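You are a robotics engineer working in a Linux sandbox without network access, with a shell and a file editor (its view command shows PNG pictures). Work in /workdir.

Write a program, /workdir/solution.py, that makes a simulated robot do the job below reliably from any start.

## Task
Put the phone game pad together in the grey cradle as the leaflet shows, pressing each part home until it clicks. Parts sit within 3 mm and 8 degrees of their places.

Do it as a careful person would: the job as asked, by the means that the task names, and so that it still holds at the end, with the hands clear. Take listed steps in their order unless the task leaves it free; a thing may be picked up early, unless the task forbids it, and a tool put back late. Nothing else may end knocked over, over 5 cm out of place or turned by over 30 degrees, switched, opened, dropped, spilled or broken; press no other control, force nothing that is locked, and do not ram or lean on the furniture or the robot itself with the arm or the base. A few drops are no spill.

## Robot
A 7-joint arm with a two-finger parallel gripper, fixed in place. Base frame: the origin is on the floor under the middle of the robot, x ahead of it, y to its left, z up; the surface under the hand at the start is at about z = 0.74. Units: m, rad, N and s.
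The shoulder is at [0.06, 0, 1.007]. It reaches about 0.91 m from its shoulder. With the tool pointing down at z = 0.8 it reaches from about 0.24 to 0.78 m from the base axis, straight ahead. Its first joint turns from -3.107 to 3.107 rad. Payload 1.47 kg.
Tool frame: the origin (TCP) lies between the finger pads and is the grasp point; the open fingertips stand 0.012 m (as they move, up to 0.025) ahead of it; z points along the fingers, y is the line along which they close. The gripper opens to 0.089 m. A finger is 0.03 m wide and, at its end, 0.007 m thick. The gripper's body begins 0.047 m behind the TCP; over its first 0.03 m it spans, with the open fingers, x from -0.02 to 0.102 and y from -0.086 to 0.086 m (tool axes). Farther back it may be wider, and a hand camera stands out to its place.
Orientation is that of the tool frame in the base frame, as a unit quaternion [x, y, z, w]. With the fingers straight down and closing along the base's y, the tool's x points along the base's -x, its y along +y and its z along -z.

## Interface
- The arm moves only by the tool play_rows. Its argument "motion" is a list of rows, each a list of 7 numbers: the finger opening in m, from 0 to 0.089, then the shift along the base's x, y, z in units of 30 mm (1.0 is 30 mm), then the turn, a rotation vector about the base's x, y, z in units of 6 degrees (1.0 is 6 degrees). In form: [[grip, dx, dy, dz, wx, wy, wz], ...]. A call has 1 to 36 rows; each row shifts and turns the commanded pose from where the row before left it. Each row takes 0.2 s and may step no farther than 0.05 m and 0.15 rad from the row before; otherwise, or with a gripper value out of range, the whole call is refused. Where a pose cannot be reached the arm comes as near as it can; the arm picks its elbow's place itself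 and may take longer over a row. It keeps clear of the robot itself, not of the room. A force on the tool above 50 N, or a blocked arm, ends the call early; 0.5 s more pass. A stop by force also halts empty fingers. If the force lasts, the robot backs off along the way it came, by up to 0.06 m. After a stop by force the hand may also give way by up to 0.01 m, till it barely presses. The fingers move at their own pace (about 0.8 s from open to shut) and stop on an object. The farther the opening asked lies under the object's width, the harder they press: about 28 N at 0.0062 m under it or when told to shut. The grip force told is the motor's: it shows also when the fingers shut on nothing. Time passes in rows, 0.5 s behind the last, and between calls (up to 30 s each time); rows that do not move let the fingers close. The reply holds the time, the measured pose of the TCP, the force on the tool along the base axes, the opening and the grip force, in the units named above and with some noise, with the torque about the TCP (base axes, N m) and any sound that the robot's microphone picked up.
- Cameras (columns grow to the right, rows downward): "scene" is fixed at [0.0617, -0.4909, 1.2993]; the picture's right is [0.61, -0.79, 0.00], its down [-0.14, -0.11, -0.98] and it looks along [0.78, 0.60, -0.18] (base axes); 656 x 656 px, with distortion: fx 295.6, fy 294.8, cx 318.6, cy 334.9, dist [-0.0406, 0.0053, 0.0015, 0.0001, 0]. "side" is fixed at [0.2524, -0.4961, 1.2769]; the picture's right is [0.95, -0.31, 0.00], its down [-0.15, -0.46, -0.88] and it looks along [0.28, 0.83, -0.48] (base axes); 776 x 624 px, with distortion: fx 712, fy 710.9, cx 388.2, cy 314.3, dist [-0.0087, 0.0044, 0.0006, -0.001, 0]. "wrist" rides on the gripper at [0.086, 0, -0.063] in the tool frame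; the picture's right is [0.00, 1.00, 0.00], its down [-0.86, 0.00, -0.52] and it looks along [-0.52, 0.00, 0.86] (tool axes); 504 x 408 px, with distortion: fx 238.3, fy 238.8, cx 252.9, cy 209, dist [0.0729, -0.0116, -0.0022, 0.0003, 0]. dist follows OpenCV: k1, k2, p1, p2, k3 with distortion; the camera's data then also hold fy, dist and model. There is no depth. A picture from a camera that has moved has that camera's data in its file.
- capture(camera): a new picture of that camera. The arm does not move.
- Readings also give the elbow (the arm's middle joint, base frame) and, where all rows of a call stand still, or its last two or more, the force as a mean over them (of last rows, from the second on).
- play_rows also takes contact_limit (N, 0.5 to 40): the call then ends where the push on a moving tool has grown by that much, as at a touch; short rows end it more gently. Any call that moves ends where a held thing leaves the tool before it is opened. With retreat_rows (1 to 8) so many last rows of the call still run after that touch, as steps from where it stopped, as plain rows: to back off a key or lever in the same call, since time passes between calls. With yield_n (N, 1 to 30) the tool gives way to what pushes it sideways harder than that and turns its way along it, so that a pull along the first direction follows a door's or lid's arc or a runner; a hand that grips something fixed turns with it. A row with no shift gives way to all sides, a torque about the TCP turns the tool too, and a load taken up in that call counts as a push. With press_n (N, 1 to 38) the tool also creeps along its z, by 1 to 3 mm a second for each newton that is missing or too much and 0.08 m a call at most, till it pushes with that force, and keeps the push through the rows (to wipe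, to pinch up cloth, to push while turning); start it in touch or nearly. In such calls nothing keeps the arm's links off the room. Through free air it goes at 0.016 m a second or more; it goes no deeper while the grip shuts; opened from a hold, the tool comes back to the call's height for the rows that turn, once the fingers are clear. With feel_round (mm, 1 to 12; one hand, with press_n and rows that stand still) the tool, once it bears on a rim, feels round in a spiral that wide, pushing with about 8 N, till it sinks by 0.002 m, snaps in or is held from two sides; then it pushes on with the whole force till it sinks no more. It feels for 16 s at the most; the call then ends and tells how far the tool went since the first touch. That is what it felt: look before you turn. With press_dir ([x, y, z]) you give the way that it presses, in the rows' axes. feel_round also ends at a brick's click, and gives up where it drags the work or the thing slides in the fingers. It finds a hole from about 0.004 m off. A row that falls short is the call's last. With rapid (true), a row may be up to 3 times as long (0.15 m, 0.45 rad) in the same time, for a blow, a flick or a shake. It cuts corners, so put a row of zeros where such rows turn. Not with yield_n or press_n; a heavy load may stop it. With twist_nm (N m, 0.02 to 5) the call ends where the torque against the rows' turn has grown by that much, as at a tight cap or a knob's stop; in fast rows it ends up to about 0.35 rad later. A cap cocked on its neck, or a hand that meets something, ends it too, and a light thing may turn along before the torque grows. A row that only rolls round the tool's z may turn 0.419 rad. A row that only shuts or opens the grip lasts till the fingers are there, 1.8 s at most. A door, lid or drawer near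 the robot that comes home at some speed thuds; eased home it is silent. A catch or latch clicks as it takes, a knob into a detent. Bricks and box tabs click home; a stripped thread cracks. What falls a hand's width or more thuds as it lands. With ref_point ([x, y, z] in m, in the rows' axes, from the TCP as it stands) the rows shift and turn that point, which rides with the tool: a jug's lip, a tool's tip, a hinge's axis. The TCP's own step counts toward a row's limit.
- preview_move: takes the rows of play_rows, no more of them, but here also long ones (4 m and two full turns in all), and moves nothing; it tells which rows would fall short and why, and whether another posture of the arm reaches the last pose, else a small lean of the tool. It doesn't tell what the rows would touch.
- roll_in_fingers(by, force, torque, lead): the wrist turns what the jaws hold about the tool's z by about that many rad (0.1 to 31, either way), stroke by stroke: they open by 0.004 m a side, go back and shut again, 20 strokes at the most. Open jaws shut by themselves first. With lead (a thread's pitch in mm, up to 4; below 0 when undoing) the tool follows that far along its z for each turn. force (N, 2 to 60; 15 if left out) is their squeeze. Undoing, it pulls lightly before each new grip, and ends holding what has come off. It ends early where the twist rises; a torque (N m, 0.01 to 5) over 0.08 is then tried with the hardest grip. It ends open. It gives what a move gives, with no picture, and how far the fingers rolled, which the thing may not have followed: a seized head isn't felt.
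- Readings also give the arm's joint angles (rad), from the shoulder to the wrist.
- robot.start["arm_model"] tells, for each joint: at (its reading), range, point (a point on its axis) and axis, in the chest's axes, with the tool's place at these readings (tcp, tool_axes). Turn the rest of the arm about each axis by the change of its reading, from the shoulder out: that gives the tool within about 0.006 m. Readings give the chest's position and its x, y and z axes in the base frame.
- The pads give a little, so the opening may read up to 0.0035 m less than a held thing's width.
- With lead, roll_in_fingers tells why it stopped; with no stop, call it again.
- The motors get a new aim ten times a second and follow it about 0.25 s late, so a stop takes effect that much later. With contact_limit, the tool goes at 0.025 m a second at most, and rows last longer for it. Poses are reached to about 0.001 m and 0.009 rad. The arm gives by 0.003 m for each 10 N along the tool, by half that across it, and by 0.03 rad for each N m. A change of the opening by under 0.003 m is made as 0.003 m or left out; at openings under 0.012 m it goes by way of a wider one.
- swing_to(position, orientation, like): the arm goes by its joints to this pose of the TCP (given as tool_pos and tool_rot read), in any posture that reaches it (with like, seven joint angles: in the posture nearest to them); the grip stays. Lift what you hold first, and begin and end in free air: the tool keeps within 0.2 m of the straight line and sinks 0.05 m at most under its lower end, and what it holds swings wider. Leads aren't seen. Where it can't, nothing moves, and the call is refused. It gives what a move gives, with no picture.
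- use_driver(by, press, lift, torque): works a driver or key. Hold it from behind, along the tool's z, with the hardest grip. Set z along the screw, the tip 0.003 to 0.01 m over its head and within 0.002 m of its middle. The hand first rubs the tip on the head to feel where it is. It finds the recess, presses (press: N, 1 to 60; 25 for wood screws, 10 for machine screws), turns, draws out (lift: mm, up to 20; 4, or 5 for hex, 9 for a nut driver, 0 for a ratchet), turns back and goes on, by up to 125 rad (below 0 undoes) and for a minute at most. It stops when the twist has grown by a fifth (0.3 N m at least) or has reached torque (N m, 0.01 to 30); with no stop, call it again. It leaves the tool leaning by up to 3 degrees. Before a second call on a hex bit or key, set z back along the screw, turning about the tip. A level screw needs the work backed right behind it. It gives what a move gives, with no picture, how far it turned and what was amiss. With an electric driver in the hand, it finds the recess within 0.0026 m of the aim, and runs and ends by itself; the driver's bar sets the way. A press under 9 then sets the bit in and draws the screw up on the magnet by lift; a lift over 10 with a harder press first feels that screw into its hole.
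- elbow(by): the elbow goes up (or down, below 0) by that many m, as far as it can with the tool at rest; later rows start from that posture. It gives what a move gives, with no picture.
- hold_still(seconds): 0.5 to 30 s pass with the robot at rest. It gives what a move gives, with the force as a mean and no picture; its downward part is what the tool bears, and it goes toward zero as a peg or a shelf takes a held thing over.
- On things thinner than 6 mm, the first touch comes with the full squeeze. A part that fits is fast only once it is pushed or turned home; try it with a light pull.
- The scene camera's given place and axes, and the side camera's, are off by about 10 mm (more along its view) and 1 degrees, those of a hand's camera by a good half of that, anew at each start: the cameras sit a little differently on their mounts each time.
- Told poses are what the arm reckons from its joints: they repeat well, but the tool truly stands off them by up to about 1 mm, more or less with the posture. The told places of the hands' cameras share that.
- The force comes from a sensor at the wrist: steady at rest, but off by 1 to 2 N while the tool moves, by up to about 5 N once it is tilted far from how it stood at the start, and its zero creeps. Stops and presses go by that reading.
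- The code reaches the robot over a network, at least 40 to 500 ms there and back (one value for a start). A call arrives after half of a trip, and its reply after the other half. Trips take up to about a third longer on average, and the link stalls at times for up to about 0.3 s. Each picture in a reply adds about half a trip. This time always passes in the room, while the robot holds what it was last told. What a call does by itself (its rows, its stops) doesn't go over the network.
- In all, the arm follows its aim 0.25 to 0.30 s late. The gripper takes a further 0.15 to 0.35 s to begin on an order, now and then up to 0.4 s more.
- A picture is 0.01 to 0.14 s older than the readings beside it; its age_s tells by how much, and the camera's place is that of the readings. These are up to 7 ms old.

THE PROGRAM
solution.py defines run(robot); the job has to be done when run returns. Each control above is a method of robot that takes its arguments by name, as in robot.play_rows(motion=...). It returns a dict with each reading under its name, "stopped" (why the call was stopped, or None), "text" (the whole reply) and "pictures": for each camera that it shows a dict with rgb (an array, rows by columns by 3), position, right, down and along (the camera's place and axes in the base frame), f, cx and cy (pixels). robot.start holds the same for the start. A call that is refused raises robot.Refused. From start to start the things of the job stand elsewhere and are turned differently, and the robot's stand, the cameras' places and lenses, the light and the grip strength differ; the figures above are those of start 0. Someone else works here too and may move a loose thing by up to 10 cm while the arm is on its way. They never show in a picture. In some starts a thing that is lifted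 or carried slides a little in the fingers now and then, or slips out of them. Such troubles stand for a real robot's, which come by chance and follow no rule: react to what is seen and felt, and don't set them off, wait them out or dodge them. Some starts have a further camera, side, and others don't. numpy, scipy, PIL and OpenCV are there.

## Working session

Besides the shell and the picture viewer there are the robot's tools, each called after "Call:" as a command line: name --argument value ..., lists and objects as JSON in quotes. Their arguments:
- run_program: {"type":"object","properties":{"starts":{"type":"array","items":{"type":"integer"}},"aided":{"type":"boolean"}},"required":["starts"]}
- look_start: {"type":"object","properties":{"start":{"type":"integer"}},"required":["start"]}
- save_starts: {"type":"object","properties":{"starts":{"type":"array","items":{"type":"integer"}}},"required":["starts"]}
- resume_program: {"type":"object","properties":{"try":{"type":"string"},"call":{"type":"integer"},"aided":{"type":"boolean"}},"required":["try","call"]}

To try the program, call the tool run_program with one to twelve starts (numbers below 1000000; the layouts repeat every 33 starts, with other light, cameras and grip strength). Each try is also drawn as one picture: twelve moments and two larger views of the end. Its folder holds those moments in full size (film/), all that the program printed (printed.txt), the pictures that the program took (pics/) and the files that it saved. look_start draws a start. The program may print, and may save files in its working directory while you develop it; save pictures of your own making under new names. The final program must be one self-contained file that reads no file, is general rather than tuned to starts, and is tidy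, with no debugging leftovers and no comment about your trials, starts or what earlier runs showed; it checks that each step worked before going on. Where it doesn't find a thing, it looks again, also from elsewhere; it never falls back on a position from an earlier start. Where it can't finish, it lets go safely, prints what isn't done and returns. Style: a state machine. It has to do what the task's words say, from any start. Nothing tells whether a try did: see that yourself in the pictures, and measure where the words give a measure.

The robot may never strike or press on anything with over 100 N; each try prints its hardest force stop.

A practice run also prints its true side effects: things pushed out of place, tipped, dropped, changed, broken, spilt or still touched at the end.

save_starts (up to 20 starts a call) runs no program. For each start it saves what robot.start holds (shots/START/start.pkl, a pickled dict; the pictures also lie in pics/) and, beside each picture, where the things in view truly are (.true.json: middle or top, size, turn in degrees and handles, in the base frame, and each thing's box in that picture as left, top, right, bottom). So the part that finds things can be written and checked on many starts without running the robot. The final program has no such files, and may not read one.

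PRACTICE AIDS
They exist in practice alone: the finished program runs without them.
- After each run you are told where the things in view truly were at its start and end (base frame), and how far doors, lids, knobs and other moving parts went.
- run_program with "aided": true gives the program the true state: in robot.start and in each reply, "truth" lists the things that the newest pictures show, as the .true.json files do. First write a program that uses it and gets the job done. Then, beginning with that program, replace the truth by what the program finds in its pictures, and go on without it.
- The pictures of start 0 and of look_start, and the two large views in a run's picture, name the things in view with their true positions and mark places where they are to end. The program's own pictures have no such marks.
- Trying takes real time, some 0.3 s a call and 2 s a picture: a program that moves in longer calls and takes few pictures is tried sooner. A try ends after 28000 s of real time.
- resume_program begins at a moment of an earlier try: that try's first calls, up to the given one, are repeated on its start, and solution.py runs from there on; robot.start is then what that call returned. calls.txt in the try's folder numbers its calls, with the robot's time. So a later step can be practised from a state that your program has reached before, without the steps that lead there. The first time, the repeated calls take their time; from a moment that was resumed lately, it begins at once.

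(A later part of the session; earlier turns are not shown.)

```bash
cd /workdir; cat src/e_arm.py src/f_bench.py
```

```text
# ---------------------------------------------------------------- the arm

POINTING_DOWN = turn(y=np.pi)
CAMERA_IN_TOOL = shift(0.0863, 0, -0.0637) @ turn(y=-0.5433) @ turn(z=np.pi / 2)


def hand_down(yaw, lean=0.0):
    """The tool pointing down with its camera looking along `yaw`, leaning that way by `lean`."""
    return turn(z=yaw) @ turn(y=-lean) @ POINTING_DOWN


class Setback(Exception):
    """Something did not go as planned."""


class Kinematics:
    """The arm's model, for many postures at a time."""

    def __init__(self, start):
        model = start["arm_model"]
        chest = pose(start["chest position"], np.array(start["chest axes"]).T)
        self.rest, self.limits = np.array(model["at"]), np.array(model["range"])
        self.points = apply(chest, model["point"])
        self.axes = unit(np.array(model["axis"]) @ chest[:3, :3].T)
        self.crosses = [np.cross(np.eye(3), axis) for axis in self.axes]
        axes = Rotation.from_matrix(np.array(model["tool_axes"]).T).as_matrix()
        self.tool = chest @ pose(model["tcp"], axes)
        self.shoulder = self.points[1]

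    def forward(self, joints):
        """Tool poses, and a point and the direction of each joint's axis."""
        T = np.tile(np.eye(4), (len(joints), 1, 1))
        points, axes = [], []
        for angle, point, axis, K in zip((joints - self.rest).T, self.points, self.axes, self.crosses):
            points.append(T[:, :3, :3] @ point + T[:, :3, 3])
            axes.append(T[:, :3, :3] @ axis)
            link = np.tile(np.eye(4), (len(joints), 1, 1))
            link[:, :3, :3] += np.sin(angle)[:, None, None] * K + (1 - np.cos(angle))[:, None, None] * (K @ K)
            link[:, :3, 3] = point - link[:, :3, :3] @ point
            T = T @ link
        return T @ self.tool, np.stack(points, 1), np.stack(axes, 1)

    def postures(self, targets):
        """Elbow-up joint angles for each tool pose and how awkward they are, inf if they fall short."""
        wrists = np.array([[0, 1.2, 0], [0, -0.5, 0], [1.4, 0.6, -1.4], [-1.4, 0.6, 1.4]])
        count = len(targets)
        targets = np.repeat(np.array(targets), len(wrists), 0)
        flanges = targets[:, :3, 3] - 0.25 * targets[:, :3, 2] - self.shoulder
        joints = np.c_[np.tile([0, 0.5, 0, 1.8], (len(targets), 1)), np.tile(wrists, (count, 1))]
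        joints[:, 0] = np.arctan2(flanges[:, 1], flanges[:, 0])
        joints[:, 6] += np.pi + joints[:, 0] - np.arctan2(-targets[:, 0, 1], targets[:, 1, 1])
        lowest, highest = self.limits[:6, 0] + 0.08, self.limits[:6, 1] - 0.08
        lowest[3:], highest[4] = (0.65, -1.8, -0.8), 1.8
        for _ in range(40):
            tools, points, axes = self.forward(joints)
            turns = Rotation.from_matrix(targets[:, :3, :3] @ tools[:, :3, :3].transpose(0, 2, 1))
            error = np.c_[targets[:, :3, 3] - tools[:, :3, 3], 0.3 * turns.as_rotvec()]
            Jt = np.concatenate([np.cross(axes, tools[:, None, :3, 3] - points), 0.3 * axes], 2)
            J = Jt.transpose(0, 2, 1)
            upright = -0.3 * joints[..., None] * (np.arange(7) == 2)[:, None]
            gain = np.linalg.solve(J @ Jt + 2e-5 * np.eye(6), error[..., None] - J @ upright)
            change = (upright + Jt @ gain)[..., 0]
            joints += change * 0.3 / np.maximum(np.abs(change).max(1, keepdims=True), 0.3)
            joints[:, :6] = np.clip(joints[:, :6], lowest, highest)
        joints[:, 6] = wrap(joints[:, 6])
        reached = (np.linalg.norm(error, axis=1) < 0.5 * MM) & (np.abs(joints[:, 2]) < 0.8) \
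            & (np.abs(joints[:, 6]) < self.limits[6, 1] - 0.12) & (points[:, 5, 2] > BENCH_HEIGHT + 0.1)
        twist, elbow, roll, wrist = np.abs(joints[:, 2:6]).T
        strains = 2 * twist + 0.2 * roll + 4 * np.maximum(0, elbow - 2.55) + np.maximum(0, 0.4 - wrist)
        strains[~reached] = np.inf
        best = strains.reshape(count, -1).argmin(1) + len(wrists) * np.arange(count)
        return joints[best], strains[best]

    def strains(self, targets):
        """How awkward the poses are, inf if not reached with some to spare; like ones are solved once."""
        targets = np.array(targets).reshape(-1, 4, 4)
        targets[:, :3, 3] += 0.008 * unit(targets[:, :3, 3] - self.shoulder)
        near = np.linalg.norm(targets[:, :3, 3] - 0.27 * targets[:, :3, 2] - self.shoulder, axis=1) < 0.8
        strains = np.full(len(targets), np.inf)
        if near.any():
            _, first, alike = np.unique(np.round(targets[near, :3].reshape(-1, 12) * 100), axis=0,
                                        return_index=True, return_inverse=True)
            strains[near] = self.postures(targets[near][first])[1][alike.ravel()]
        return strains


class Arm:
    """The robot's controls in terms of poses.

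    `tool` is the measured pose. Rows count from the commanded one, which is not told: `aim` is
    its estimate, a running mean over the last `landings` in free air.
    """

    def __init__(self, robot):
        self.robot = robot
        self.reading = robot.start
        self.kinematics = Kinematics(robot.start)
        self.aim, self.landings = self.tool, 1
        self.grip = WIDEST
        self.mount = np.eye(4)
        self.sounds = []

    @property
    def tool(self):
        return pose(self.reading["tool_pos"], Rotation.from_quat(self.reading["tool_rot"]).as_matrix())

    @property
    def joints(self):
        return np.array(self.reading["joint angles"])

    @property
    def opening(self):
        return self.reading["opening"]

    def note(self, reading):
        self.reading = self.listen(reading)
        return reading["stopped"]

    def listen(self, reply):
        self.sounds += [reply["heard"]] if reply.get("heard") else []
        return reply

    def row(self, offset=np.zeros(3), rotation=np.zeros(3)):
        return [float(v) for v in (self.grip, *offset / 0.03, *rotation / (6 * DEG))]

    def move(self, *targets, stride=0.045, rest=0, **options):
        """Goes through the poses in straight lines and tells why it was stopped, if it was."""
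        rows = []
        for target in targets:
            offset, rotation = target[:3, 3] - self.aim[:3, 3], rotation_between(self.aim, target)
            count = int(max(np.linalg.norm(offset) / stride, np.linalg.norm(rotation) / 0.145)) + 1
            rows += [self.row(offset / count, rotation / count)] * count
            self.aim = target
        stopped = self.note(self.robot.play_rows(motion=rows + [self.row()] * rest, **options))
        self.land(stopped or distance(self.aim, self.tool) > 1.8 * MM)
        return stopped

    def land(self, astray):
        """Draws the aim toward the measured pose, all the way if the motion did not end as told."""
        self.landings = 1 if astray else min(self.landings + 1, 5)
        error = np.r_[self.tool[:3, 3] - self.aim[:3, 3], rotation_between(self.aim, self.tool)] / self.landings
        self.aim = pose(self.aim[:3, 3] + error[:3], (turn(*error[3:]) @ self.aim)[:3, :3])

    def go(self, *targets, **options):
        """A move that nothing is expected to stop."""
        if self.move(*targets, **options):
            raise Setback(self.reading["stopped"])

    def is_at(self, target, slack=1):
        return distance(self.tool, target) < 3 * MM * slack \
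            and np.linalg.norm(rotation_between(self.tool, target)) < 0.03 * slack

    def raise_elbow(self):
        """Brings the elbow back up, from where it has drifted to the side."""
        if abs(self.joints[2]) > 0.6:
            self.note(self.robot.elbow(by=0.3))
            self.land(astray=True)

    def press(self, force, rows=5, **options):
        self.note(self.robot.play_rows(motion=[self.row()] * rows, press_n=force,
                                       press_dir=[0, 0, -1], **options))
        self.land(astray=True)

    def ease(self):
        """Takes the load off after a press, so that the hand does not spring when it comes free."""
        self.press(1, rows=7, yield_n=1)

        self.grip = float(np.clip(opening, 0, WIDEST))
        self.note(self.robot.play_rows(motion=[self.row()]))

    def look(self):
        """A picture of the hand camera, placed by the tool's reading and the calibrated mount."""
        view = View(self.listen(self.robot.capture(camera="wrist"))["pictures"]["wrist"])
        view.tool = pose(self.tool[:3, 3], view.pose[:3, :3] @ CAMERA_IN_TOOL[:3, :3].T)
        view.pose = view.tool @ CAMERA_IN_TOOL @ self.mount
        view.covers = [(fingers(self.opening), view.tool)]
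        return view


# ---------------------------------------------------------------- room to move

CLUTTER = 0.026  # no loose thing on the bench is taller than this


def lattice(xs, ys, zs):
    return combinations(xs, ys, zs) * MM


def hand_outline(opening):
    """Points on the outside of the hand in the tool frame: on the fingertips, and farther back."""
    tip, half = fingertip(opening) / MM, opening / 2 / MM
    faces = [side * (half + depth) for side in (-1, 1) for depth in (0.3, 3.5, 7)]
    ribs = [side * (half + depth) for side in (-1, 1) for depth in (10, 13.5)]
    tips = np.vstack([lattice(np.linspace(-15, 15, 13), faces, [tip]),
                      lattice((-15, 15), faces, tip - np.arange(3, 38, 3)),
                      lattice(np.linspace(-11, 11, 9), ribs, [tip - 9]),
                      lattice((-11, 11), ribs, tip - np.arange(12, 38, 4))])
    body = np.vstack([lattice((-12, 0, 12), np.linspace(-half - 14, half + 14, 9), [tip - 40]),
                      lattice((-8, 8), (-half - 25, half + 25), [tip - 55]),
                      lattice((-8, 8), (-half - 38, half + 38), (tip - 70, tip - 90)),
                      lattice((-18, 0, 18), np.linspace(-48, 48, 7), [-47]),
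                      lattice((-32, 32), (-45, -15, 15, 45), (-80, -115, -150)),
                      lattice((-42, 0, 42), (-42, 0, 42), (-170, -210, -250)),
                      lattice((-60,), (-14, 14), (-80, -120)),
                      lattice((80, 95, 112), (-12, 12), (-55, -75, -92)),
                      lattice((50, 65), (0,), (-90,))])
    return tips, body


def under_fingers(tool, opening):
    """Bumps that end at the lowest edges of the two fingertips."""
    edge = np.clip(-tool[2, 0], -0.1, 0.1) * 0.15
    places = apply(tool, [(edge, side * (opening / 2 + 6 * MM), fingertip(opening)) for side in (-1, 1)])
    return [Thing(BUMP, shift(*place) @ turn(z=yaw_of(tool))) for place in places]


class Relief:
    """The heights of everything on the bench, on a grid of 1 mm in the pad frame; `floor` is the least."""

    CORNER = np.array([-0.5, -0.45])
    SHAPE = (950, 1100)

    def __init__(self, pad, things, floor=0.0):
        self.to_pad, self.floor = inverse(pad), floor
        self.hub = apply(pad, (0, -0.05, 0))[:2]
        x, y = (start + MM * np.arange(count) for start, count in zip(self.CORNER, self.SHAPE[::-1]))
        self.tops, heights = np.zeros((2, *self.SHAPE), np.float32)
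        for solid, T in solids(things):
            self.stamp(self.tops, solid, self.to_pad @ T)
        heights[np.ix_(y > -0.06, x > 0.405)] = CLUTTER
        heights[:, x < -0.455] = heights[y > 0.44] = heights[np.ix_(y > 0.24, x > 0.43)] = 1.0
        np.maximum(heights, self.tops, out=heights)
        self.near = cv2.dilate(heights, np.ones((3, 3), np.uint8))
        self.wide = cv2.dilate(heights, np.ones((19, 19), np.uint8))

    def stamp(self, heights, solid, T):
        cells = self.cells(apply(T, solid.hull))
        low, high = cells.min(0), cells.max(0) + 1
        ground = grid(*[self.CORNER[k] + MM * np.arange(low[k], high[k]) for k in (0, 1)])
        own = np.zeros(ground.shape[:2], np.float32)
        for block in solid.blocks:
            points, normals = apply(T, block.vertices), block.normals @ T[:3, :3].T
            outline = cv2.convexHull(self.cells(points) - low)
            inside = cv2.fillConvexPoly(np.zeros(own.shape, np.uint8), outline, 1) > 0
            if not block.cut:
                up = normals[:, 2] > 0.3
                tops = (block.offsets[up] + (T[:3, 3] - ground[inside]) @ normals[up].T) / normals[up, 2]
                own[inside] = np.maximum(own[inside], np.minimum(tops.min(1), points[:, 2].max()))
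            elif tilt_of(T) < 3 * DEG:
                own[inside] = points[:, 2].min()
        patch = heights[low[1]:high[1], low[0]:high[0]]
        np.maximum(patch, own, out=patch)

    def cells(self, points):
        cells = np.round((points[..., :2] - self.CORNER) / MM).astype(np.int32)
        return np.clip(cells, 0, np.array(self.SHAPE[::-1], np.int32) - 1)

    def drop(self, points):
        """Where the points would land on the things or the bench; small hollows are bridged."""
        placed = apply(self.to_pad, points)
        cells = self.cells(placed)
        bridged = cv2.morphologyEx(self.tops, cv2.MORPH_CLOSE, np.ones((13, 13), np.uint8))
        placed[..., 2] = bridged[cells[..., 1], cells[..., 0]]
        return apply(inverse(self.to_pad), placed)

    def gap(self, poses, points, wide=False):
        """For each pose: how high the lowest of the points that ride on it is over what is below."""
        poses = self.to_pad @ np.asarray(poses)
        placed = points @ poses[:, :3, :3].transpose(0, 2, 1) + poses[:, None, :3, 3]
        cells = self.cells(placed)
        heights = (self.wide if wide else self.near)[cells[..., 1], cells[..., 0]]
        return (placed[..., 2] - np.maximum(heights, self.floor)).min(1, initial=np.inf)

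    def sight_gap(self, point, sights, radius):
        """For each line of sight to a thing of that radius: how high it passes over the others."""
        rays = apply(self.to_pad, point - sights[:, None] * np.arange(radius + 3 * MM, 0.13, 2 * MM)[:, None])
        cells = self.cells(rays)
        return (rays[..., 2] - self.near[cells[..., 1], cells[..., 0]]).min(1)

    def hand_gap(self, tools, opening):
        tips, body = hand_outline(opening)
        return np.minimum(self.gap(tools, tips), self.gap(tools, body, wide=True) - 3 * MM)


class Pilot:
    """Takes the hand from place to place over the relief."""

    def __init__(self, arm):
        self.arm = arm
        self.kinematics = arm.kinematics

    def travel(self, target, relief, load):
        """Goes to a pose, no higher than needed; `load` are points of a held part in the tool frame."""
        arm = self.arm
        goal = self.kinematics.postures([target])[0][0]
        for _ in range(4):
            arm.raise_elbow()
            way = self.route(target, goal, relief, load)
            if all(self.follow(leg) for leg in np.array_split(way, 1 + len(way) // 14)):
                if arm.landings == 1 or not arm.is_at(target):
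                    arm.go(target, rest=1)
                if arm.is_at(target):
                    return
        raise Setback("the arm fell short")

    def follow(self, leg):
        self.arm.go(*leg, rest=1)
        self.arm.raise_elbow()
        return self.arm.is_at(leg[-1], slack=8)

    def route(self, target, goal, relief, load):
        """Poses on a way that turns as the joints would, lifted clear of the relief.

        Where something tall is in the way, the hand turns nearer to the middle of the bench.
        """
        arm, fine = self.arm, 4
        start, ends = arm.aim, np.array([arm.joints, goal])
        probe = self.kinematics.forward(np.linspace(*ends, 30))[0]
        pace = max(np.linalg.norm(rotation_between(*pair)) for pair in zip(probe, probe[1:])) * 29
        count = fine * (int(max(distance(start, target) / 0.04, pace / 0.13)) + 1) + 1
        turns = self.kinematics.forward(np.linspace(*ends, count))[0]
        turns[0], turns[-1] = start, target
        turns[:, :3, 3] = np.linspace(start[:3, 3], target[:3, 3], count)
        radii = np.linalg.norm(turns[:, :2, 3], axis=1, keepdims=True)
        turns[1:-1, :2, 3] *= np.maximum(1, min(0.36, radii[0, 0], radii[-1, 0]) / radii[1:-1])
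        for steps in np.array([0, 2, 4, 6]) * fine:
            way = np.pad(turns, ((steps, steps), (0, 0), (0, 0)), mode="edge")
            inward = 0.03 / fine * np.r_[np.arange(steps), np.full(count, steps), np.arange(steps)[::-1]]
            homeward = relief.hub - way[:, :2, 3]
            way[:, :2, 3] += unit(homeward) * np.minimum(inward, np.linalg.norm(homeward, axis=1))[:, None]
            gaps = [relief.hand_gap(way, opening) for opening in (arm.opening, max(arm.grip, arm.opening))]
            lift = np.maximum(0, 0.011 - np.min(gaps + [relief.gap(way, load, wide=True)], 0))
            if lift.max() < 0.1:
                break
        needed = np.where(lift > 0, way[:, 2, 3] + np.minimum(lift, 0.1), 0)
        way[:, 2, 3] = np.maximum(way[:, 2, 3], maximum_filter1d(needed, 3 * fine + 1))
        return way[::fine]

    def viewpoint(self, point, reach, slant, relief, radius=0.1, unlike=(), facing=None, aside=22.5 * DEG):
        """A reachable tool pose that shows a thing of that radius from about that far and that slant.

        The line of sight differs from those in `unlike`; `facing` is a yaw to prefer, and `aside`
        an angle between the line of sight and the fingers.
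        """
        tools, sights, costs = [], [], []
        for yaw, lean, off_axis, stretch in itertools.product(
                np.arange(0, 360, 15) * DEG, np.arange(-30, 61, 15) * DEG, (15 * DEG, 30 * DEG), (1, 1.25, 1.6)):
            tool = hand_down(yaw, lean)
            sight = tool[:3, :3] @ (-np.sin(off_axis), 0, np.cos(off_axis))
            tool[:3, 3] = point - sight * reach * stretch - tool[:3, :3] @ CAMERA_IN_TOOL[:3, 3]
            likeness = sum(max(0, 45 * DEG - np.arccos(np.clip(sight @ other, -1, 1))) for other in unlike)
            turned = np.linalg.norm(rotation_between(self.arm.aim, tool)) if facing is None \
                else 4 * abs(wrap(yaw - facing))
            tools.append(tool)
            sights.append(sight)
            costs.append(abs(np.arccos(-sight[2]) - slant) + 2 * likeness + 0.15 * turned
                         + 0.3 * abs(lean) + stretch + abs(off_axis - aside))
        blocked = np.clip(1 - relief.sight_gap(point, np.array(sights), radius) / (6 * MM), 0, 3)
        tools = np.array(tools)[np.argsort(costs + 0.6 * blocked)]
        tools = tools[relief.hand_gap(tools, WIDEST) > 0.015]
        for first in range(0, len(tools), 40):
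            strains = self.kinematics.postures(tools[first:first + 40])[1]
            if strains.min() < np.inf:
                return tools[first + np.argmin(strains + 0.015 * np.arange(len(strains)))]
        raise Setback("the camera cannot get there")
```

```bash
cd /workdir; cat src/g_plan.py; cat mk.py; cat exp/log.py
```

```text
# ---------------------------------------------------------------- choosing grasps

LEANS = np.array([0, 12, -12, 25, -25, 33, -33, -45, -57, -62]) * DEG
ASKEW = np.array([0, 12, -12, 22, -22, 31, -31]) * DEG  # the part swings round, some or all the way, as the jaws close
PAD_WIDTH, PAD_LENGTH = 0.03, 0.036
SPARE = 8 * MM  # the fingers come down this much wider than they must

# tool: the pose of the hand that takes the part; part: its pose once the jaws have squared it
GRASP = np.dtype([("tool", float, (4, 4)), ("part", float, (4, 4)), ("lean", float), ("askew", float),
                  ("width", float), ("opening", float), ("cost", float)])
# goal: the pose in which the part is let go; berth: the fixture that it then is in, None for the bench
Plan = namedtuple("Plan", "grasp goal berth")


def hold_of(grasp):
    """The tool's pose in the frame of the part."""
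    return np.linalg.inv(grasp.part) @ grasp.tool


def pinches(patch, lean):
    """Places for the middle of the fingertips on a side of a part, seen along the closing line.

    Gives places, centres of contact and costs: a deep grip in the middle of part and pad is cheap.
    """
    along, back = np.array([np.cos(lean), np.sin(lean)]), np.array([-np.sin(lean), np.cos(lean)])
    low, high = patch.min(0), patch.max(0)
    steps = np.maximum((2.5 * MM, 0.7 * MM), (high - low) / 25)
    count = int(((high[0] - low[0]) / 2 + PAD_WIDTH) / steps[0])
    corners = grid((low[0] + high[0]) / 2 + steps[0] * np.arange(-count, count + 1),
                   np.arange(high[1] - 3.5 * MM, low[1] - 6 * MM, -steps[1]))[..., :2].reshape(-1, 2)
    tips = corners + along * np.copysign(PAD_WIDTH / 2, lean)
    offsets = patch - tips[:, None]
    depths = np.min([offsets @ back, PAD_WIDTH / 2 - np.abs(offsets @ along), PAD_LENGTH - offsets @ back], 0)
    firm = depths.max(1) > 3 * MM
    tips, depths = tips[firm], depths[firm]
    contacts = (depths > 0) @ patch / (depths > 0).sum(1, keepdims=True)
    shallow = np.clip(1 - depths.max(1) / (9 * MM), 0, 1)
    return tips, contacts, (4 * shallow ** 2 + 12 * np.abs(contacts[:, 0]) + 1.2 * abs(lean)
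                            + 25 * np.abs((contacts - tips) @ along) + 10 * (contacts - tips) @ back)


def flanks(thing):
    """The ways to close on a part's first block, or on its two ends, along a level line.

    Gives the part's squared pose, a level frame with y along that line, points on the block's
    side in that frame's x and z, and the width.
    """
    kind, solid = thing.kind, thing.kind.solid
    first = solid.blocks[0].vertices
    if kind.turns:
        ways = [(thing.pose, turn(z=yaw * DEG), first) for yaw in range(0, 360, 90)]
    else:
        ways = [(thing.pose @ turn(z=yaw * DEG), np.eye(4), first) for yaw in range(0, 360, 15)]
    if np.ptp(first[:, 2]) > solid.high[2] - 2 * MM:
        ways += [(thing.pose, way, solid.hull) for way in (ON_FRONT, ON_BACK)]
    for T, way, vertices in ways:
        block = apply(inverse(way), vertices)
        closing, width = (T @ way)[:3, 1], np.ptp(block[:, 1])
        if abs(closing[2]) > (0.5 if kind.turns or tilt_of(T) < 1 else 0.14) or width > 0.07:
            continue
        level = unit(closing * (1, 1, 0))
        part = about_middle(solid, T, turn(*np.cross(closing, level)))
        frame = shift(*middle(thing)) @ turn(z=np.arctan2(-level[0], level[1]))
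        side = block[block[:, 1] > block[:, 1].max() - 0.2 * MM]
        xs, zs = (np.linspace(side[:, k].min(), side[:, k].max(), int(np.ptp(side[:, k]) / MM) + 1) for k in (0, 2))
        patch = apply(way, grid(xs, zs, block[:, 1].max()).reshape(-1, 3)[:, [0, 2, 1]])
        patch = patch[solid.contains(0.98 * patch + 0.02 * vertices.mean(0))]
        yield part, frame, apply(inverse(frame) @ part, patch)[:, ::2], width


def grasps(thing, bench):
    """All grasps of a part that keep the fingertips off the bench or card under it."""
    solid = thing.kind.solid
    ground = min(CARD, apply(thing.pose, solid.hull)[:, 2].min() - bench)
    found = [np.zeros(0, GRASP)]
    for (part, frame, patch, width), lean in itertools.product(flanks(thing), LEANS):
        tips, contacts, costs = pinches(patch, lean)
        lowest = frame[2, 3] + tips[:, 1] - abs(np.sin(lean)) * PAD_WIDTH / 2 - bench
        tools = np.tile(hand_down(0, lean) @ shift(z=-fingertip(width)), (len(tips), 1, 1))
        tools[:, [0, 2], 3] += tips
        pivots = apply(frame, contacts[:, :1] * (1, 0, 0))
        for askew in ASKEW if lean < -20 * DEG and (thing.kind.turns or tilt_of(part) > 1) else ASKEW[:1]:
            swings = np.tile(turn(z=askew), (len(tips), 1, 1))
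            swings[:, :3, 3] = pivots - apply(turn(z=askew), pivots)
            batch = np.zeros(len(tips), GRASP)
            batch["tool"], batch["part"], batch["lean"] = swings @ frame @ tools, swings @ part, lean
            batch["askew"], batch["width"] = askew, width
            batch["opening"] = min(WIDEST, width / np.cos(askew) + 1.4 * PAD_WIDTH * abs(np.tan(askew)) + SPARE)
            batch["cost"] = costs + 3 * abs(askew) + (askew != 0) + 0.8 * (lowest < CARD)
            margin = np.ptp(patch[:, 0]) / 2 - width / 2 * abs(np.tan(askew)) - 0.012
            found.append(batch[(lowest > ground + 0.7 * MM) & ((askew == 0) | (np.abs(contacts[:, 0]) < max(margin, 2 * MM)))])
    return np.concatenate(found).view(np.recarray)


class Planner:
    """Finds a grasp of a part that also serves to put it in its seat, or else nearer to that."""

    def __init__(self, kinematics, pad, others):
        self.kinematics, self.pad, self.others = kinematics, pad, others
        self.relief = Relief(pad, others)

    def strains(self, relief, tools, openings, gap):
        """How awkward each pose and opening is, inf unless the hand has that gap and gets there."""
        strains = np.full(len(tools), np.inf)
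        for opening in set(openings):
            alike = openings == opening
            strains[alike] = np.where(relief.hand_gap(tools[alike], opening) > gap, 0, np.inf)
        for rise in (0, 0.03):
            clear = strains < np.inf
            strains[clear] += self.kinematics.strains(shift(z=rise) @ tools[clear]) / 2
        return strains

    def picks(self, thing, failed, steepest=None):
        """The grasps that the hand has room and reach for, in batches, cheapest first.

        With `steepest` they are to serve for seating: the hand leans by no more than that once
        the part is upright, and a part that has to be turned up is taken squarely.
        """
        relief, hull = Relief(self.pad, self.others + [thing]), thing.kind.solid.hull
        found = grasps(thing, self.pad[2, 3])
        if steepest:
            found = found[(-hold_of(found)[:, 2, 2] >= np.cos(steepest))
                          & ((found.askew == 0) | (tilt_of(thing.pose) < 45 * DEG))]
        for tool in failed:
            found.cost += np.abs(found.tool - tool).max((1, 2)) < 0.1
        found = found[np.argsort(found.cost)]
        room = min(0, self.relief.gap([thing.pose], hull)[0]) - 3 * MM
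        for first in range(0, len(found), 2000):
            batch = found[first:first + 2000]
            batch = batch[self.relief.gap(batch.part, hull) > room]
            batch.cost += self.strains(relief, batch.tool, batch.opening, 0.5 * MM)
            if (batch.cost < np.inf).any():
                yield batch[np.argsort(batch.cost)][:np.sum(batch.cost < np.inf)]

    def direct(self, thing, berths, failed=()):
        """A plan that takes the part straight to the first of the berths that it can, if any."""
        kind = thing.kind
        for grasps_at_hand in self.picks(thing, failed, (63 if kind is BOARD else 34) * DEG):
            for berth in berths:
                ways = 2 if berth.kind is HOLDER else kind.turns or 4
                goals = np.array([berth.pose @ turn(z=2 * np.pi * way / ways) for way in range(ways)])
                batch, ends = np.repeat(grasps_at_hand, ways), np.tile(goals, (len(grasps_at_hand), 1, 1))
                tools = ends @ hold_of(batch)
                costs = batch.cost + 0.5 * np.arccos(-tools[:, 2, 2].clip(-1, 1)) \
                    + 0.1 * np.abs(tools[:, :3, 1] @ self.pad[:3, 0]) \
                    + self.strains(self.relief, tools, batch.width + 0.5 * MM, MM - kind.drop)
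                if costs.min() < np.inf:
                    return Plan(batch[costs.argmin()], ends[costs.argmin()], berth.kind)
        return None

    def turnovers(self, thing, failed):
        """Ways to put the part down as near to upright as can be, best first.

        Each is a grasp, the part's pose when let go over the origin and its pose once settled.
        """
        kind, options = thing.kind, {}
        for batch in self.picks(thing, failed):
            for grasp in batch[np.unique(np.c_[batch.lean, hold_of(batch)[:, :3].reshape(-1, 12)].round(3),
                                         axis=0, return_index=True)[1]]:
                to_part = inverse(hold_of(grasp))
                axes = (hand_down(0) @ to_part)[:3, :3]
                axis = axes[:, 2 if abs(axes[1, 2]) < 0.5 else 0]
                for wanted in wrap(np.arctan2(axis[0], axis[2]) + np.arange(4) * np.pi / 2):
                    lean = np.clip(wanted, LEANS.min(), LEANS.max())
                    held, settled = hand_down(0, lean) @ to_part, hand_down(0, wanted) @ to_part
                    corner = -fingertip(grasp.width) * np.cos(lean) - PAD_WIDTH / 2 * abs(np.sin(lean))
                    cost = grasp.cost - 5 * settled[2, 2] + 4 * abs(wanted - lean) + 0.3 * abs(lean)
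                    key = tuple(np.round([wanted, *grasp.tool[:3, :3].ravel()], 1))
                    if abs(wanted - lean) < 29 * DEG and cost < options.get(key, (np.inf,))[0] \
                            and corner > apply(held, kind.solid.hull)[:, 2].min() + MM \
                            and any(abs(settled[2, 2] - rest[2, 2]) < 0.1 for rest in kind.rests):
                        options[key] = cost, grasp, *[kind.resting(T, (0, 0, 0), 0) for T in (held, settled)]
            if len(options) > 30:
                break
        return [option[1:] for option in sorted(options.values(), key=lambda option: option[0])]

    def free_spots(self, radius):
        """Level frames on the bare bench in front of the mat with that much room round them."""
        places = grid(np.arange(-0.36, 0.37, 0.03), (-0.15, -0.18, -0.21, -0.24)).reshape(-1, 3)
        spots = np.array([self.pad @ pose(place) for place in places])
        ring = np.array([(r * np.cos(a), r * np.sin(a), 0) for a in np.arange(24) * 15 * DEG
                         for r in np.linspace(0, radius, 8)])
        costs = np.abs(np.linalg.norm(spots[:, :2, 3], axis=1) - 0.56) + 0.1 * (places[:, 1] > -0.17)
        spots = spots[np.argsort(costs)]
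        return spots[self.relief.gap(spots, ring, wide=True) > -MM]

    def staged(self, thing, berths, failed=()):
        """A plan that puts the part on the bench, if possible so that it goes to a berth from there."""
        spots, fallback = self.free_spots(thing.kind.solid.radius + 0.02)[:24], None
        for grasp, held, settled in self.turnovers(thing, failed)[:4]:
            for yaw in np.array([0, 4, 2, 6, 1, 3, 5, 7]) * 45 * DEG:
                frames = spots @ turn(z=yaw)
                strains = self.strains(self.relief, frames @ held @ hold_of(grasp),
                                       np.full(len(frames), grasp.width + SPARE), 0.3 * MM)
                if strains.min() < np.inf:
                    frame = frames[np.argmin(strains + 0.02 * np.arange(len(frames)))]
                    plan = Plan(grasp, frame @ held, None)
                    if self.direct(Thing(thing.kind, frame @ settled), berths):
                        return plan
                    fallback = fallback or plan
            if fallback:
                break
        return fallback

    def tug(self, thing):
        """A pose that sets a corner of the shut fingertips in a hollow of a big part, and a pull.

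        The pull draws the part toward the robot; the board only as far as it stays on its riser.
        """
        solid, shoulder = thing.kind.solid, self.kinematics.shoulder
        hollows = apply(thing.pose, [(x * MM, y * MM, solid.high[2]) for x, y in STICK_PLACES])
        hollow = min(hollows, key=lambda point: np.linalg.norm(point - shoulder))
        inward = unit((shoulder - hollow) * (1, 1, 0))
        tools = np.array([shift(*hollow) @ hand_down(np.arctan2(inward[1], inward[0]) + aside, lean)
                          @ shift(x=PAD_WIDTH / 2, z=-fingertip(0))
                          for lean, aside in combinations((-35, -45), (0, -15, 15, -30, 30)) * DEG])
        strains = self.strains(self.relief, tools, np.zeros(len(tools)), 0)
        limit = np.array((25, 9, 0) if thing.kind is BOARD else (60, 60, 0)) * MM
        pull = thing.pose[:3, :3] @ np.clip(0.06 * inward @ thing.pose[:3, :3], -limit, limit) * (1, 1, 0)
        shares = np.linspace(0.1, 1, 10)
        free = self.relief.gap([shift(*share * pull) @ thing.pose for share in shares], solid.skin, wide=True) > -2 * MM
        if strains.min() == np.inf or not free[0]:
            raise Setback("it is out of reach")
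        return tools[strains.argmin()], pull * shares[np.logical_and.accumulate(free)][-1]

    def push(self, point):
        """The pose in which the shut fingertips bear on a point with most room."""
        yaws = yaw_of(self.pad) + np.arange(24) * 15 * DEG
        tools = np.array([shift(*point) @ hand_down(yaw) @ shift(z=-fingertip(0)) for yaw in yaws])
        merits = np.minimum(self.relief.hand_gap(tools, 0), 4 * MM) - MM * self.kinematics.strains(tools)
        return tools[np.argmax(merits + 0.1 * MM * np.cos(4 * (yaws - yaws[0])))]
"""dev: python mk.py [final] [resume RUN CALL] [exp/file.py ...] [NAME=value ...] -> solution.py"""
import sys,glob,pickle,zlib,base64
a=sys.argv[1:]
s=''.join(open(f).read() for f in sorted(glob.glob('/workdir/src/*.py')))
if 'final' not in a:
    s+=open('/workdir/exp/log.py').read()
    if 'resume' in a:
        run,call=a[a.index('resume')+1:][:2]
        d=glob.glob(f'/workdir/runs/{run}*')[0]; log,sn,st=pickle.load(open(d+'/log.pkl','rb'))
        n,name,data=[x for x in sn if x[0]==int(call)][-1]
        s+=f'\nRESUME={base64.b64encode(zlib.compress(data))!r}\nRESUME_N={n}\nRESUME_STATE={name!r}\n'; print(d,n,name)
    s+='\n'+''.join(x+'\n' for x in a if '=' in x)+''.join(open(x).read() for x in a if x.endswith('.py'))
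compile(s,'solution.py','exec'); open('/workdir/solution.py','w').write(s)


# ---- dev tail: logs calls, pictures and fits
import pickle, time, traceback, zlib
_LOG=[]; _TR=[]; MAX_CALLS=850; MAX_CPU=700; STOP_AT=99; RESUME_N=0
def _t(*a): _TR.append(f'[{_R.n} t{_R.last["t"]:.0f}] '+' '.join(str(x) for x in a))
class _Proxy:
    def __init__(s,r): s.r=r; s.start=r.start; s.Refused=r.Refused; s.n=0; s.last=r.start
    def __getattr__(s,name):
        f=getattr(s.r,name)
        def call(**k):
            r=f(**k); s.n+=1; s.last=r if 't' in r else s.last
            e={kk:v for kk,v in r.items() if kk not in('pictures','text')}
            pic=r['pictures'].get(k.get('camera')) if name=='capture' else None
            _LOG.append(dict(n=s.n,name=name,args={kk:(v if kk!='motion' else len(v)) for kk,v in k.items()},reply=e,pic=pic,state=_J.state,step=len(_J.seated),mount=_J.arm.mount))
            if name=='swing_to': _t('  swing',np.round(k['like'],1),'held' if _J.hold is not None else '')
            if name=='capture' or not(r['stopped'] or r.get('heard') or set(k)-{'motion'} or len(k['motion'])==1):
                if r.get('heard'): _t('    heard in capture',r['heard'])
            elif _J.state in('seat','press','set_down','stand_up','draw_near') or r.get('stopped') or r.get('heard') or (_J.state=='pick' and name=='play_rows'):
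                d=''
                if _J.state in('seat','press','stand_up') and _J.plan is not None:
                    tool=pose(r['tool_pos'],Rotation.from_quat(r['tool_rot']).as_matrix())
                    ref=_J.socket@_J.hold if _J.state!='press' and _J.hold is not None else _J.seat_pose
                    d=((tool[:3,3]-ref[:3,3])@_J.pad[:3,:3]*1000).round(1)
                _t('   ',{kk:v for kk,v in k.items() if kk not in('motion','press_dir','position','orientation','like')},d,'F',(np.array(r['contact_force'])@(_J.pad if _J.pad is not None else np.eye(4))[:3,:3]).round(1),'w',r['opening'],(r['stopped'] or '').replace('the force on the tool changed by as much as','lim')[:70],r.get('heard',''))
            return r
        return call
def _P(T): 
    L=inverse(_J.pad)@T; return f'{(L[:3,3]*1000).round(1)} y{yaw_of(L)/DEG:.1f} t{tilt_of(L)/DEG:.1f}'
def _wrap_state(name):
    f=getattr(Job,name)
    def g(self):
        if _R.n-RESUME_N>MAX_CALLS or time.process_time()>MAX_CPU or len(self.seated)>=STOP_AT: print('WATCHDOG',name); return State.DONE
        self.state=name; t0=time.process_time(); _t(name.upper(),len(self.seated),self.kind.name)
        _SN.append((_R.n,name,pickle.dumps(_snap(self))))
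        try: return f(self)
        except Exception as e:
            _t('  !!',repr(e)[:150]); raise
        finally:
            if name=='calibrate' and self.grey is not None: _t('  pad',self.pad[:3,3].round(4),round(yaw_of(self.pad)/DEG,2),'mount',(self.arm.mount[:3,3]*1000).round(1))
            if name=='locate' and self.plan and self.part:
                g_=self.plan.grasp; H=hold_of(g_); T2=self.plan.goal@H
                _t('  at',_P(self.part.pose),'plan','home' if self.plan.berth is CRADLE else ('HOLDER ' if self.plan.berth else 'BENCH ')+_P(self.plan.goal),f'w{g_.width*1000:.0f}/{g_.opening*1000:.0f} l{g_.lean/DEG:.0f}>{np.arctan2(-T2[2,0],-T2[2,2])/DEG:.0f}',(apply(H,(0,0,fingertip(g_.width)))*1000).round(1),f'cpu{time.process_time()-t0:.0f}')
    setattr(Job,name,g)
_KINDS={k.name:k for k in [*SEARCH_ORDER,CRADLE,LEAFLET,HOLDER,BUMP]}; _SN=[]
def _snap(J):
    def enc(v):
        if isinstance(v,Thing): return ('T',v.kind.name,v.pose)
        if isinstance(v,Plan): return ('P',{n:np.array(v.grasp[n]) for n in GRASP.names},v.goal,v.berth and v.berth.name)
        if isinstance(v,View): return None
        if isinstance(v,list): return [enc(x) for x in v if not isinstance(x,View)]
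        return v
    return {k:enc(v) for k,v in J.__dict__.items() if k not in('robot','arm','pilot')},{k:v for k,v in J.arm.__dict__.items() if k not in('robot','reading','kinematics')}
def _unsnap(J,data):
    def dec(v):
        if isinstance(v,tuple) and v and isinstance(v[0],str) and v[0]=='T': return Thing(_KINDS[v[1]],v[2])
        if isinstance(v,tuple) and v and isinstance(v[0],str) and v[0]=='P':
            g=np.zeros(1,GRASP)
            for n in v[1]: g[n]=v[1][n]
            return Plan(g.view(np.recarray)[0],v[2],CRADLE if v[3] is True else _KINDS.get(v[3]))
        if isinstance(v,list): return [dec(x) for x in v]
        return v
    a,b=pickle.loads(data); J.__dict__.update({k:dec(v) for k,v in a.items()}); J.arm.__dict__.update(b)
for _s in State:
    if _s is not State.DONE: _wrap_state(_s.name.lower())
_fit=fit; _refine=refine; _find=find; _depth=[0]
def fit(solid,guess,views,*a,**k):
    f=_fit(solid,guess,views,*a,**k)
    if not _depth[0] and _J.state not in('calibrate',):
        c=solid.centre; name=[n for n,kk in _KINDS.items() if kk.solid is solid]
        _t('    fit',name,((apply(f.pose,c)-apply(guess,c))@_J.pad[:3,:3]*1000).round(2),(rotation_between(guess,f.pose)@_J.pad[:3,:3]/DEG).round(1),round(f.support,2))
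    return f
def refine(*a,**k):
    _depth[0]+=1
    try: f=_refine(*a,**k)
    finally: _depth[0]-=1
    _t('    refine',_P(f.pose),round(f.support,2)); return f
_examine=examine
def examine(*a,**k):
    _depth[0]+=1
    try: f=_examine(*a,**k)
    finally: _depth[0]-=1
    _t('    examine',_P(f.pose),round(f.support,2)); return f
def find(kind,*a,**k):
    m=_find(kind,*a,**k); _t('    find',kind.name,round(m.share,2),_P(m.pose)); return m
np.set_printoptions(suppress=True,linewidth=200)
def run(robot):
    global _R,_J
    _R=_Proxy(robot); _J=Job(_R); _J.state=''
    try:
        if 'RESUME' in globals():
            import base64
            _unsnap(_J,zlib.decompress(base64.b64decode(RESUME))); _R.n=RESUME_N; _J.run(State[RESUME_STATE.upper()])
        else: _J.run()
    except Exception: print(traceback.format_exc()[-1200:])
    finally:
        print('calls',_R.n,'t',round(_R.last['t']),'cpu',round(time.process_time()),'MB',__import__('resource').getrusage(0).ru_maxrss//1024)
        open('trace.txt','w').write('\n'.join(_TR)+'\n')
        pickle.dump((_LOG,_SN,{k:v for k,v in robot.start.items() if k!='pictures'}),open('log.pkl','wb'))
```

```bash
cd /workdir; cat src/c_vision.py
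```

```text
# ---------------------------------------------------------------- pictures and model fitting

Matches = namedtuple("Matches", "points pixels normals weights expected")
Fit = namedtuple("Fit", "pose support")
LOCKED = 1e-6  # the freedom of a parameter that is to stay as it is


def sample(image, pixels, outside=0):
    return cv2.remap(image, pixels.astype(np.float32), None, cv2.INTER_LINEAR,
                     borderMode=cv2.BORDER_CONSTANT, borderValue=outside)


class View:
    """A picture with its camera. `covers` are the (solid, pose) pairs that ride in front of it."""

    def __init__(self, picture, covers=()):
        self.rgb = np.asarray(picture["rgb"], np.float32)
        self.focus = np.array([picture["f"], picture.get("fy", picture["f"])])
        self.middle = np.array([picture["cx"], picture["cy"]])
        self.dist = np.array(picture.get("dist", np.zeros(5)), float)
        axes = np.array([picture[name] for name in ("right", "down", "along")], float).T
        self.pose = pose(picture["position"], Rotation.from_matrix(axes).as_matrix())
        self.covers = list(covers)

    @property
    def eye(self):
        return self.pose[:3, 3]

    def project(self, points, camera=None):
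        local = apply(inverse(self.pose if camera is None else camera), points)
        depth = np.maximum(local[..., 2], np.hypot(local[..., 0], local[..., 1]) / 1.8 + 1e-6)
        x, y = local[..., 0] / depth, local[..., 1] / depth
        k1, k2, p1, p2, k3 = self.dist
        r2 = x * x + y * y
        gain = 1 + r2 * (k1 + r2 * (k2 + r2 * k3)) + 2 * (p1 * y + p2 * x)
        return np.stack([x * gain + p2 * r2, y * gain + p1 * r2], -1) * self.focus + self.middle

    def shows(self, pixels, border=3):
        size = np.array(self.rgb.shape[1::-1])
        return np.all((pixels > border) & (pixels < size - 1 - border), -1)

    def hides(self, points, covers=()):
        hidden = np.zeros(len(points), bool)
        rays, ranges = unit(points - self.eye), np.linalg.norm(points - self.eye, axis=1)
        for solid, T in self.covers + list(covers):
            centre = apply(T, solid.centre) - self.eye
            near = centre @ centre - (rays @ centre) ** 2 < solid.radius ** 2
            if near.any():
                depths = solid.cast(apply(inverse(T), self.eye), rays[near] @ T[:3, :3])[0]
                hidden[near] |= depths < ranges[near] - 0.5 * MM
        return hidden

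    def outline(self, solid, T, border, covers):
        """Points on the solid's edges that show, their pixels, the ways along them and how many count."""
        edges = solid.edges(apply(inverse(T), self.eye), 0.8 / self.focus[0])
        points = apply(T, edges.points)
        pixels = self.project(points)
        across = edges.across @ T[:3, :3].T * 0.4 * MM
        hidden = self.hides(np.vstack([points + across, points - across]), covers)
        seen = self.shows(pixels, border) & ~hidden.reshape(2, -1).any(0)
        ahead = self.project(apply(T, edges.points + 0.1 * MM * edges.tangents))
        return edges.points[seen], pixels[seen], unit(ahead - pixels)[seen], max(seen.sum(), 0.4 * len(seen))

    @cached_property
    def structure(self):
        """The products of the picture's slopes, summed over the colours."""
        gx, gy = (cv2.Sobel(self.rgb, cv2.CV_32F, *order, scale=0.22) for order in ((1, 0), (0, 1)))
        return np.dstack([(gx * gx).sum(2), (gx * gy).sum(2), (gy * gy).sum(2)])

    def contrast(self, solid, T, steps, covers):
        """The share of the solid's edges that the picture has, after each small step about its middle."""
        local, pixels, along, expected = self.outline(solid, T, 6, covers)
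        if not len(local):
            return np.zeros(len(steps))
        some = slice(None, None, 1 + len(local) // 150)
        flow = np.array([self.project(apply(about_middle(solid, T, nudge(1e-4 * way)), local[some])) - pixels[some]
                         for way in np.eye(6)], np.float32) / 1e-4
        tx, ty = along[some].T.astype(np.float32)
        shares = []
        for batch in np.array_split(steps.astype(np.float32), 1 + len(steps) // 2000):
            xx, xy, yy = cv2.split(sample(self.structure, pixels[some] + np.tensordot(batch, flow, 1)))
            lengthwise = np.abs(xx * tx ** 2 + 2 * xy * tx * ty + yy * ty ** 2)
            strength = (np.sqrt(np.abs(xx + yy - lengthwise)) - np.sqrt(lengthwise)).clip(0)
            shares.append((strength / (strength + 12)).mean(1))
        return np.concatenate(shares) * len(local) / expected

    def match(self, solid, T, reach, covers=()):
        """Looks for the solid's edges up to `reach` pixels from where pose T puts them."""
        local, pixels, along, expected = self.outline(solid, T, reach + 3, covers)
        if not len(local):
            return Matches(local, pixels, along, np.zeros(0), expected)
        normals = along[:, ::-1] * (-1, 1)
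        offsets = np.arange(-reach - 1, reach + 1.1, 0.25)
        line = pixels[:, None] + offsets[:, None] * normals[:, None]
        profile = sum(cv2.remap(self.rgb, (line + k * along[:, None]).astype(np.float32), None,
                                cv2.INTER_CUBIC) for k in (-1, 0, 1)) / 3
        step = np.linalg.norm(profile[:, 6:] - profile[:, :-6], axis=2)
        offsets = offsets[4:-4]
        peaks = (step[:, 1:-1] > step[:, :-2]) & (step[:, 1:-1] >= step[:, 2:])
        merit = peaks * step[:, 1:-1] * np.exp(-0.85 * (offsets / reach) ** 2)
        best = merit.argmax(1)
        before, top, after = (step[np.arange(len(best)), best + k] for k in range(3))
        offset = offsets[best] + 0.125 * (before - after) / np.minimum(before - 2 * top + after, -1e-6)
        found = merit.max(1) > 5
        return Matches(local[found], (pixels + offset[:, None] * normals)[found], normals[found],
                       np.minimum(1, top[found] / 30), expected)

    def misfit(self, matches, T, camera=None):
        pixels = self.project(apply(T, matches.points), camera)
        return np.sum((pixels - matches.pixels) * matches.normals, 1)


def fit(solid, guess, views, sigma, frame=None, reaches=(3, 2, 1.5), covers=()):
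    """Moves a solid onto its edges in the views; sigma is the freedom along and about `frame`."""
    frame = shift(*apply(guess, solid.centre)) if frame is None else frame
    local = inverse(frame) @ guess

    def residuals(x):
        T = frame @ nudge(x) @ local
        return (np.concatenate([view.misfit(m, T) for view, m in zip(views, matches)]),
                np.concatenate([m.weights for m in matches]))

    x = np.zeros(6)
    for reach in reaches:
        matches = [view.match(solid, frame @ nudge(x) @ local, reach, covers) for view in views]
        x = solve(residuals, x, sigma)
    misfits, weights = residuals(x)
    support = np.sum(weights * (np.abs(misfits) < 0.8)) / max(1, sum(m.expected for m in matches))
    return Fit(frame @ nudge(x) @ local, float(support))


def scan(solid, guess, views, steps, covers=(), count=1):
    """The poses, a few well apart, that the edges in the views favour among steps from a guess."""
    shares = np.mean([view.contrast(solid, guess, steps, covers) for view in views], 0)
    found = []
    for _ in range(count):
        best = shares.argmax()
        found.append(Fit(about_middle(solid, guess, nudge(steps[best])), shares[best]))
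        shares[np.linalg.norm((steps - steps[best]) * np.repeat((1, solid.radius), 3), axis=1) < 2.5 * MM] = 0
    return found


# ---------------------------------------------------------------- the cradle

BENCH_HEIGHT = 0.74

# How the cradle and what lies round it look: x range, y range, blueness, log brightness
CRADLE_SCENE = [
    ((-0.40, 0.37), (-0.16, 0.22), -0.6, 0.15),
    ((-0.32, 0.345), (-0.07, 0.21), 0.5, -0.6),
    ((-0.29, 0.315), (0.10, 0.195), -0.4, -0.2),
    ((-0.29, -0.12), (-0.058, 0.065), -0.4, 0.2),
    ((0.135, 0.31), (-0.058, 0.065), -0.4, 0.2),
    ((-0.098, 0.098), (-0.048, 0.048), 0.0, 0.0),
    ((-0.028, 0.028), (0.0355, 0.0465), -0.1, 0.7),
]


def grid(xs, ys, z=0.0):
    x, y = np.meshgrid(xs, ys)
    return np.stack([x, y, np.full_like(x, z)], -1)


def correlate_cradle(view, frames, span, window, cell):
    """The best match, within `span` of any of the frames, of a window of the cradle's scene."""
    xs, ys = (np.arange(low, high, cell) for low, high in window)
    template = np.zeros((len(ys), len(xs), 2), np.float32)
    for (x0, x1), (y0, y1), *tones in CRADLE_SCENE:
        template[np.ix_((ys >= y0) & (ys < y1), (xs >= x0) & (xs < x1))] = tones
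    logs = np.log(cv2.GaussianBlur(view.rgb, None, 0.8) + 8)
    tones = np.dstack([logs[..., 2] - logs[..., 0], logs.mean(2)])
    steps = round(span / cell)
    ground = grid(*[axis[0] + cell * np.arange(-steps, len(axis) + steps) for axis in (xs, ys)], 0.011)
    best = Fit(None, -1.0)
    for frame in frames:
        flat = sample(tones, view.project(apply(frame, ground)), np.median(tones, (0, 1)).tolist())
        flat += (np.indices(flat.shape).sum(0) % 2).astype(np.float32) * 0.02
        _, score, _, place = cv2.minMaxLoc(cv2.matchTemplate(flat, template, cv2.TM_CCOEFF_NORMED))
        if score > best.support:
            best = Fit(frame @ shift(*(np.array(place) - steps) * cell), score)
    return best


def spot_cradle(view):
    """A rough pose of the cradle from a distant view."""
    frames = [shift(0.2, 0, BENCH_HEIGHT) @ turn(z=yaw * DEG) for yaw in range(0, 360, 5)]
    return correlate_cradle(view, frames, 0.8, CRADLE_SCENE[0][:2], 6 * MM)


def fit_cradle(view, guess, span, slack):
    """The pose of the cradle as one close view has it, within a span and some slack in yaw."""
    sigma, found = [6 * MM] * 3 + [0.015, 0.015, 0.02], []
    for height in np.arange(-20, 21, 5) * MM:
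        frames = [guess @ shift(z=height) @ turn(z=yaw) for yaw in np.arange(-slack, slack + 0.01, 1.5 * DEG)]
        near = correlate_cradle(view, frames, span, ((-0.115, 0.115), (-0.062, 0.07)), 1.5 * MM).pose
        steps = combinations(spread(0.03, 1.5 * MM), spread(4 * MM, MM), 0, 0, 0, spread(DEG, DEG))
        steps[:, :3] = steps[:, :3] @ near[:3, :3].T
        found.append(scan(CRADLE.solid, near, [view], steps)[0])
    tries = [fit(CRADLE.solid, T, [view], sigma, reaches=(5, 4, 3, 2))
             for T, _ in sorted(found, key=lambda f: -f.support)[:4]]
    return fit(CRADLE.solid, max(tries, key=lambda f: f.support).pose, [view], sigma)


def calibrate(views, seen, height):
    """The correction of the hand camera's mount, the pad frame, and how well they explain all views.

    `seen` holds the fit of the cradle that each view gives by itself; `height` is the bench's.
    """
    supports = np.array([found.support for found in seen])
    trusted = supports >= min(0.8 * supports.max(), np.sort(supports)[-3])
    seen = [found.pose for found in seen]
    start = shift(*np.median([T[:2, 3] for T in seen], 0), height) @ turn(z=yaw_of(seen[supports.argmax()]))

    def cameras(x):
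        return [shift(*slip) @ view.pose @ nudge(x[6:12]) for view, slip in zip(views, x[12:].reshape(-1, 3))]

    def residuals(x):
        pad = start @ nudge(x[:6])
        return (np.concatenate([view.misfit(m, pad, camera)
                                for view, m, camera in zip(views, matches, cameras(x))]),
                np.concatenate([m.weights * trust for m, trust in zip(matches, trusted)]))

    sigma = [0.01, 0.01, LOCKED, 2e-4, 2e-4, 0.05] + [0.01] * 3 + [0.02] * 3 + [0.03 * MM] * 3 * len(views)
    x = np.zeros(len(sigma))
    for scale in (10, 2, 0.5, 0.5, 0.5):
        matches = [view.match(CRADLE.solid, T, 2) for view, T in zip(views, seen)]
        x = solve(residuals, x, sigma, scale)
        if scale < 10:
            seen = [view.pose @ inverse(camera) @ start @ nudge(x[:6]) for view, camera in zip(views, cameras(x))]
            trusted[:] = True
    misfits, weights = residuals(x)
    support = np.sum(weights * (np.abs(misfits) < 0.8)) / sum(m.expected for m in matches)
    return nudge(x[6:12]), start @ nudge(x[:6]), support
```

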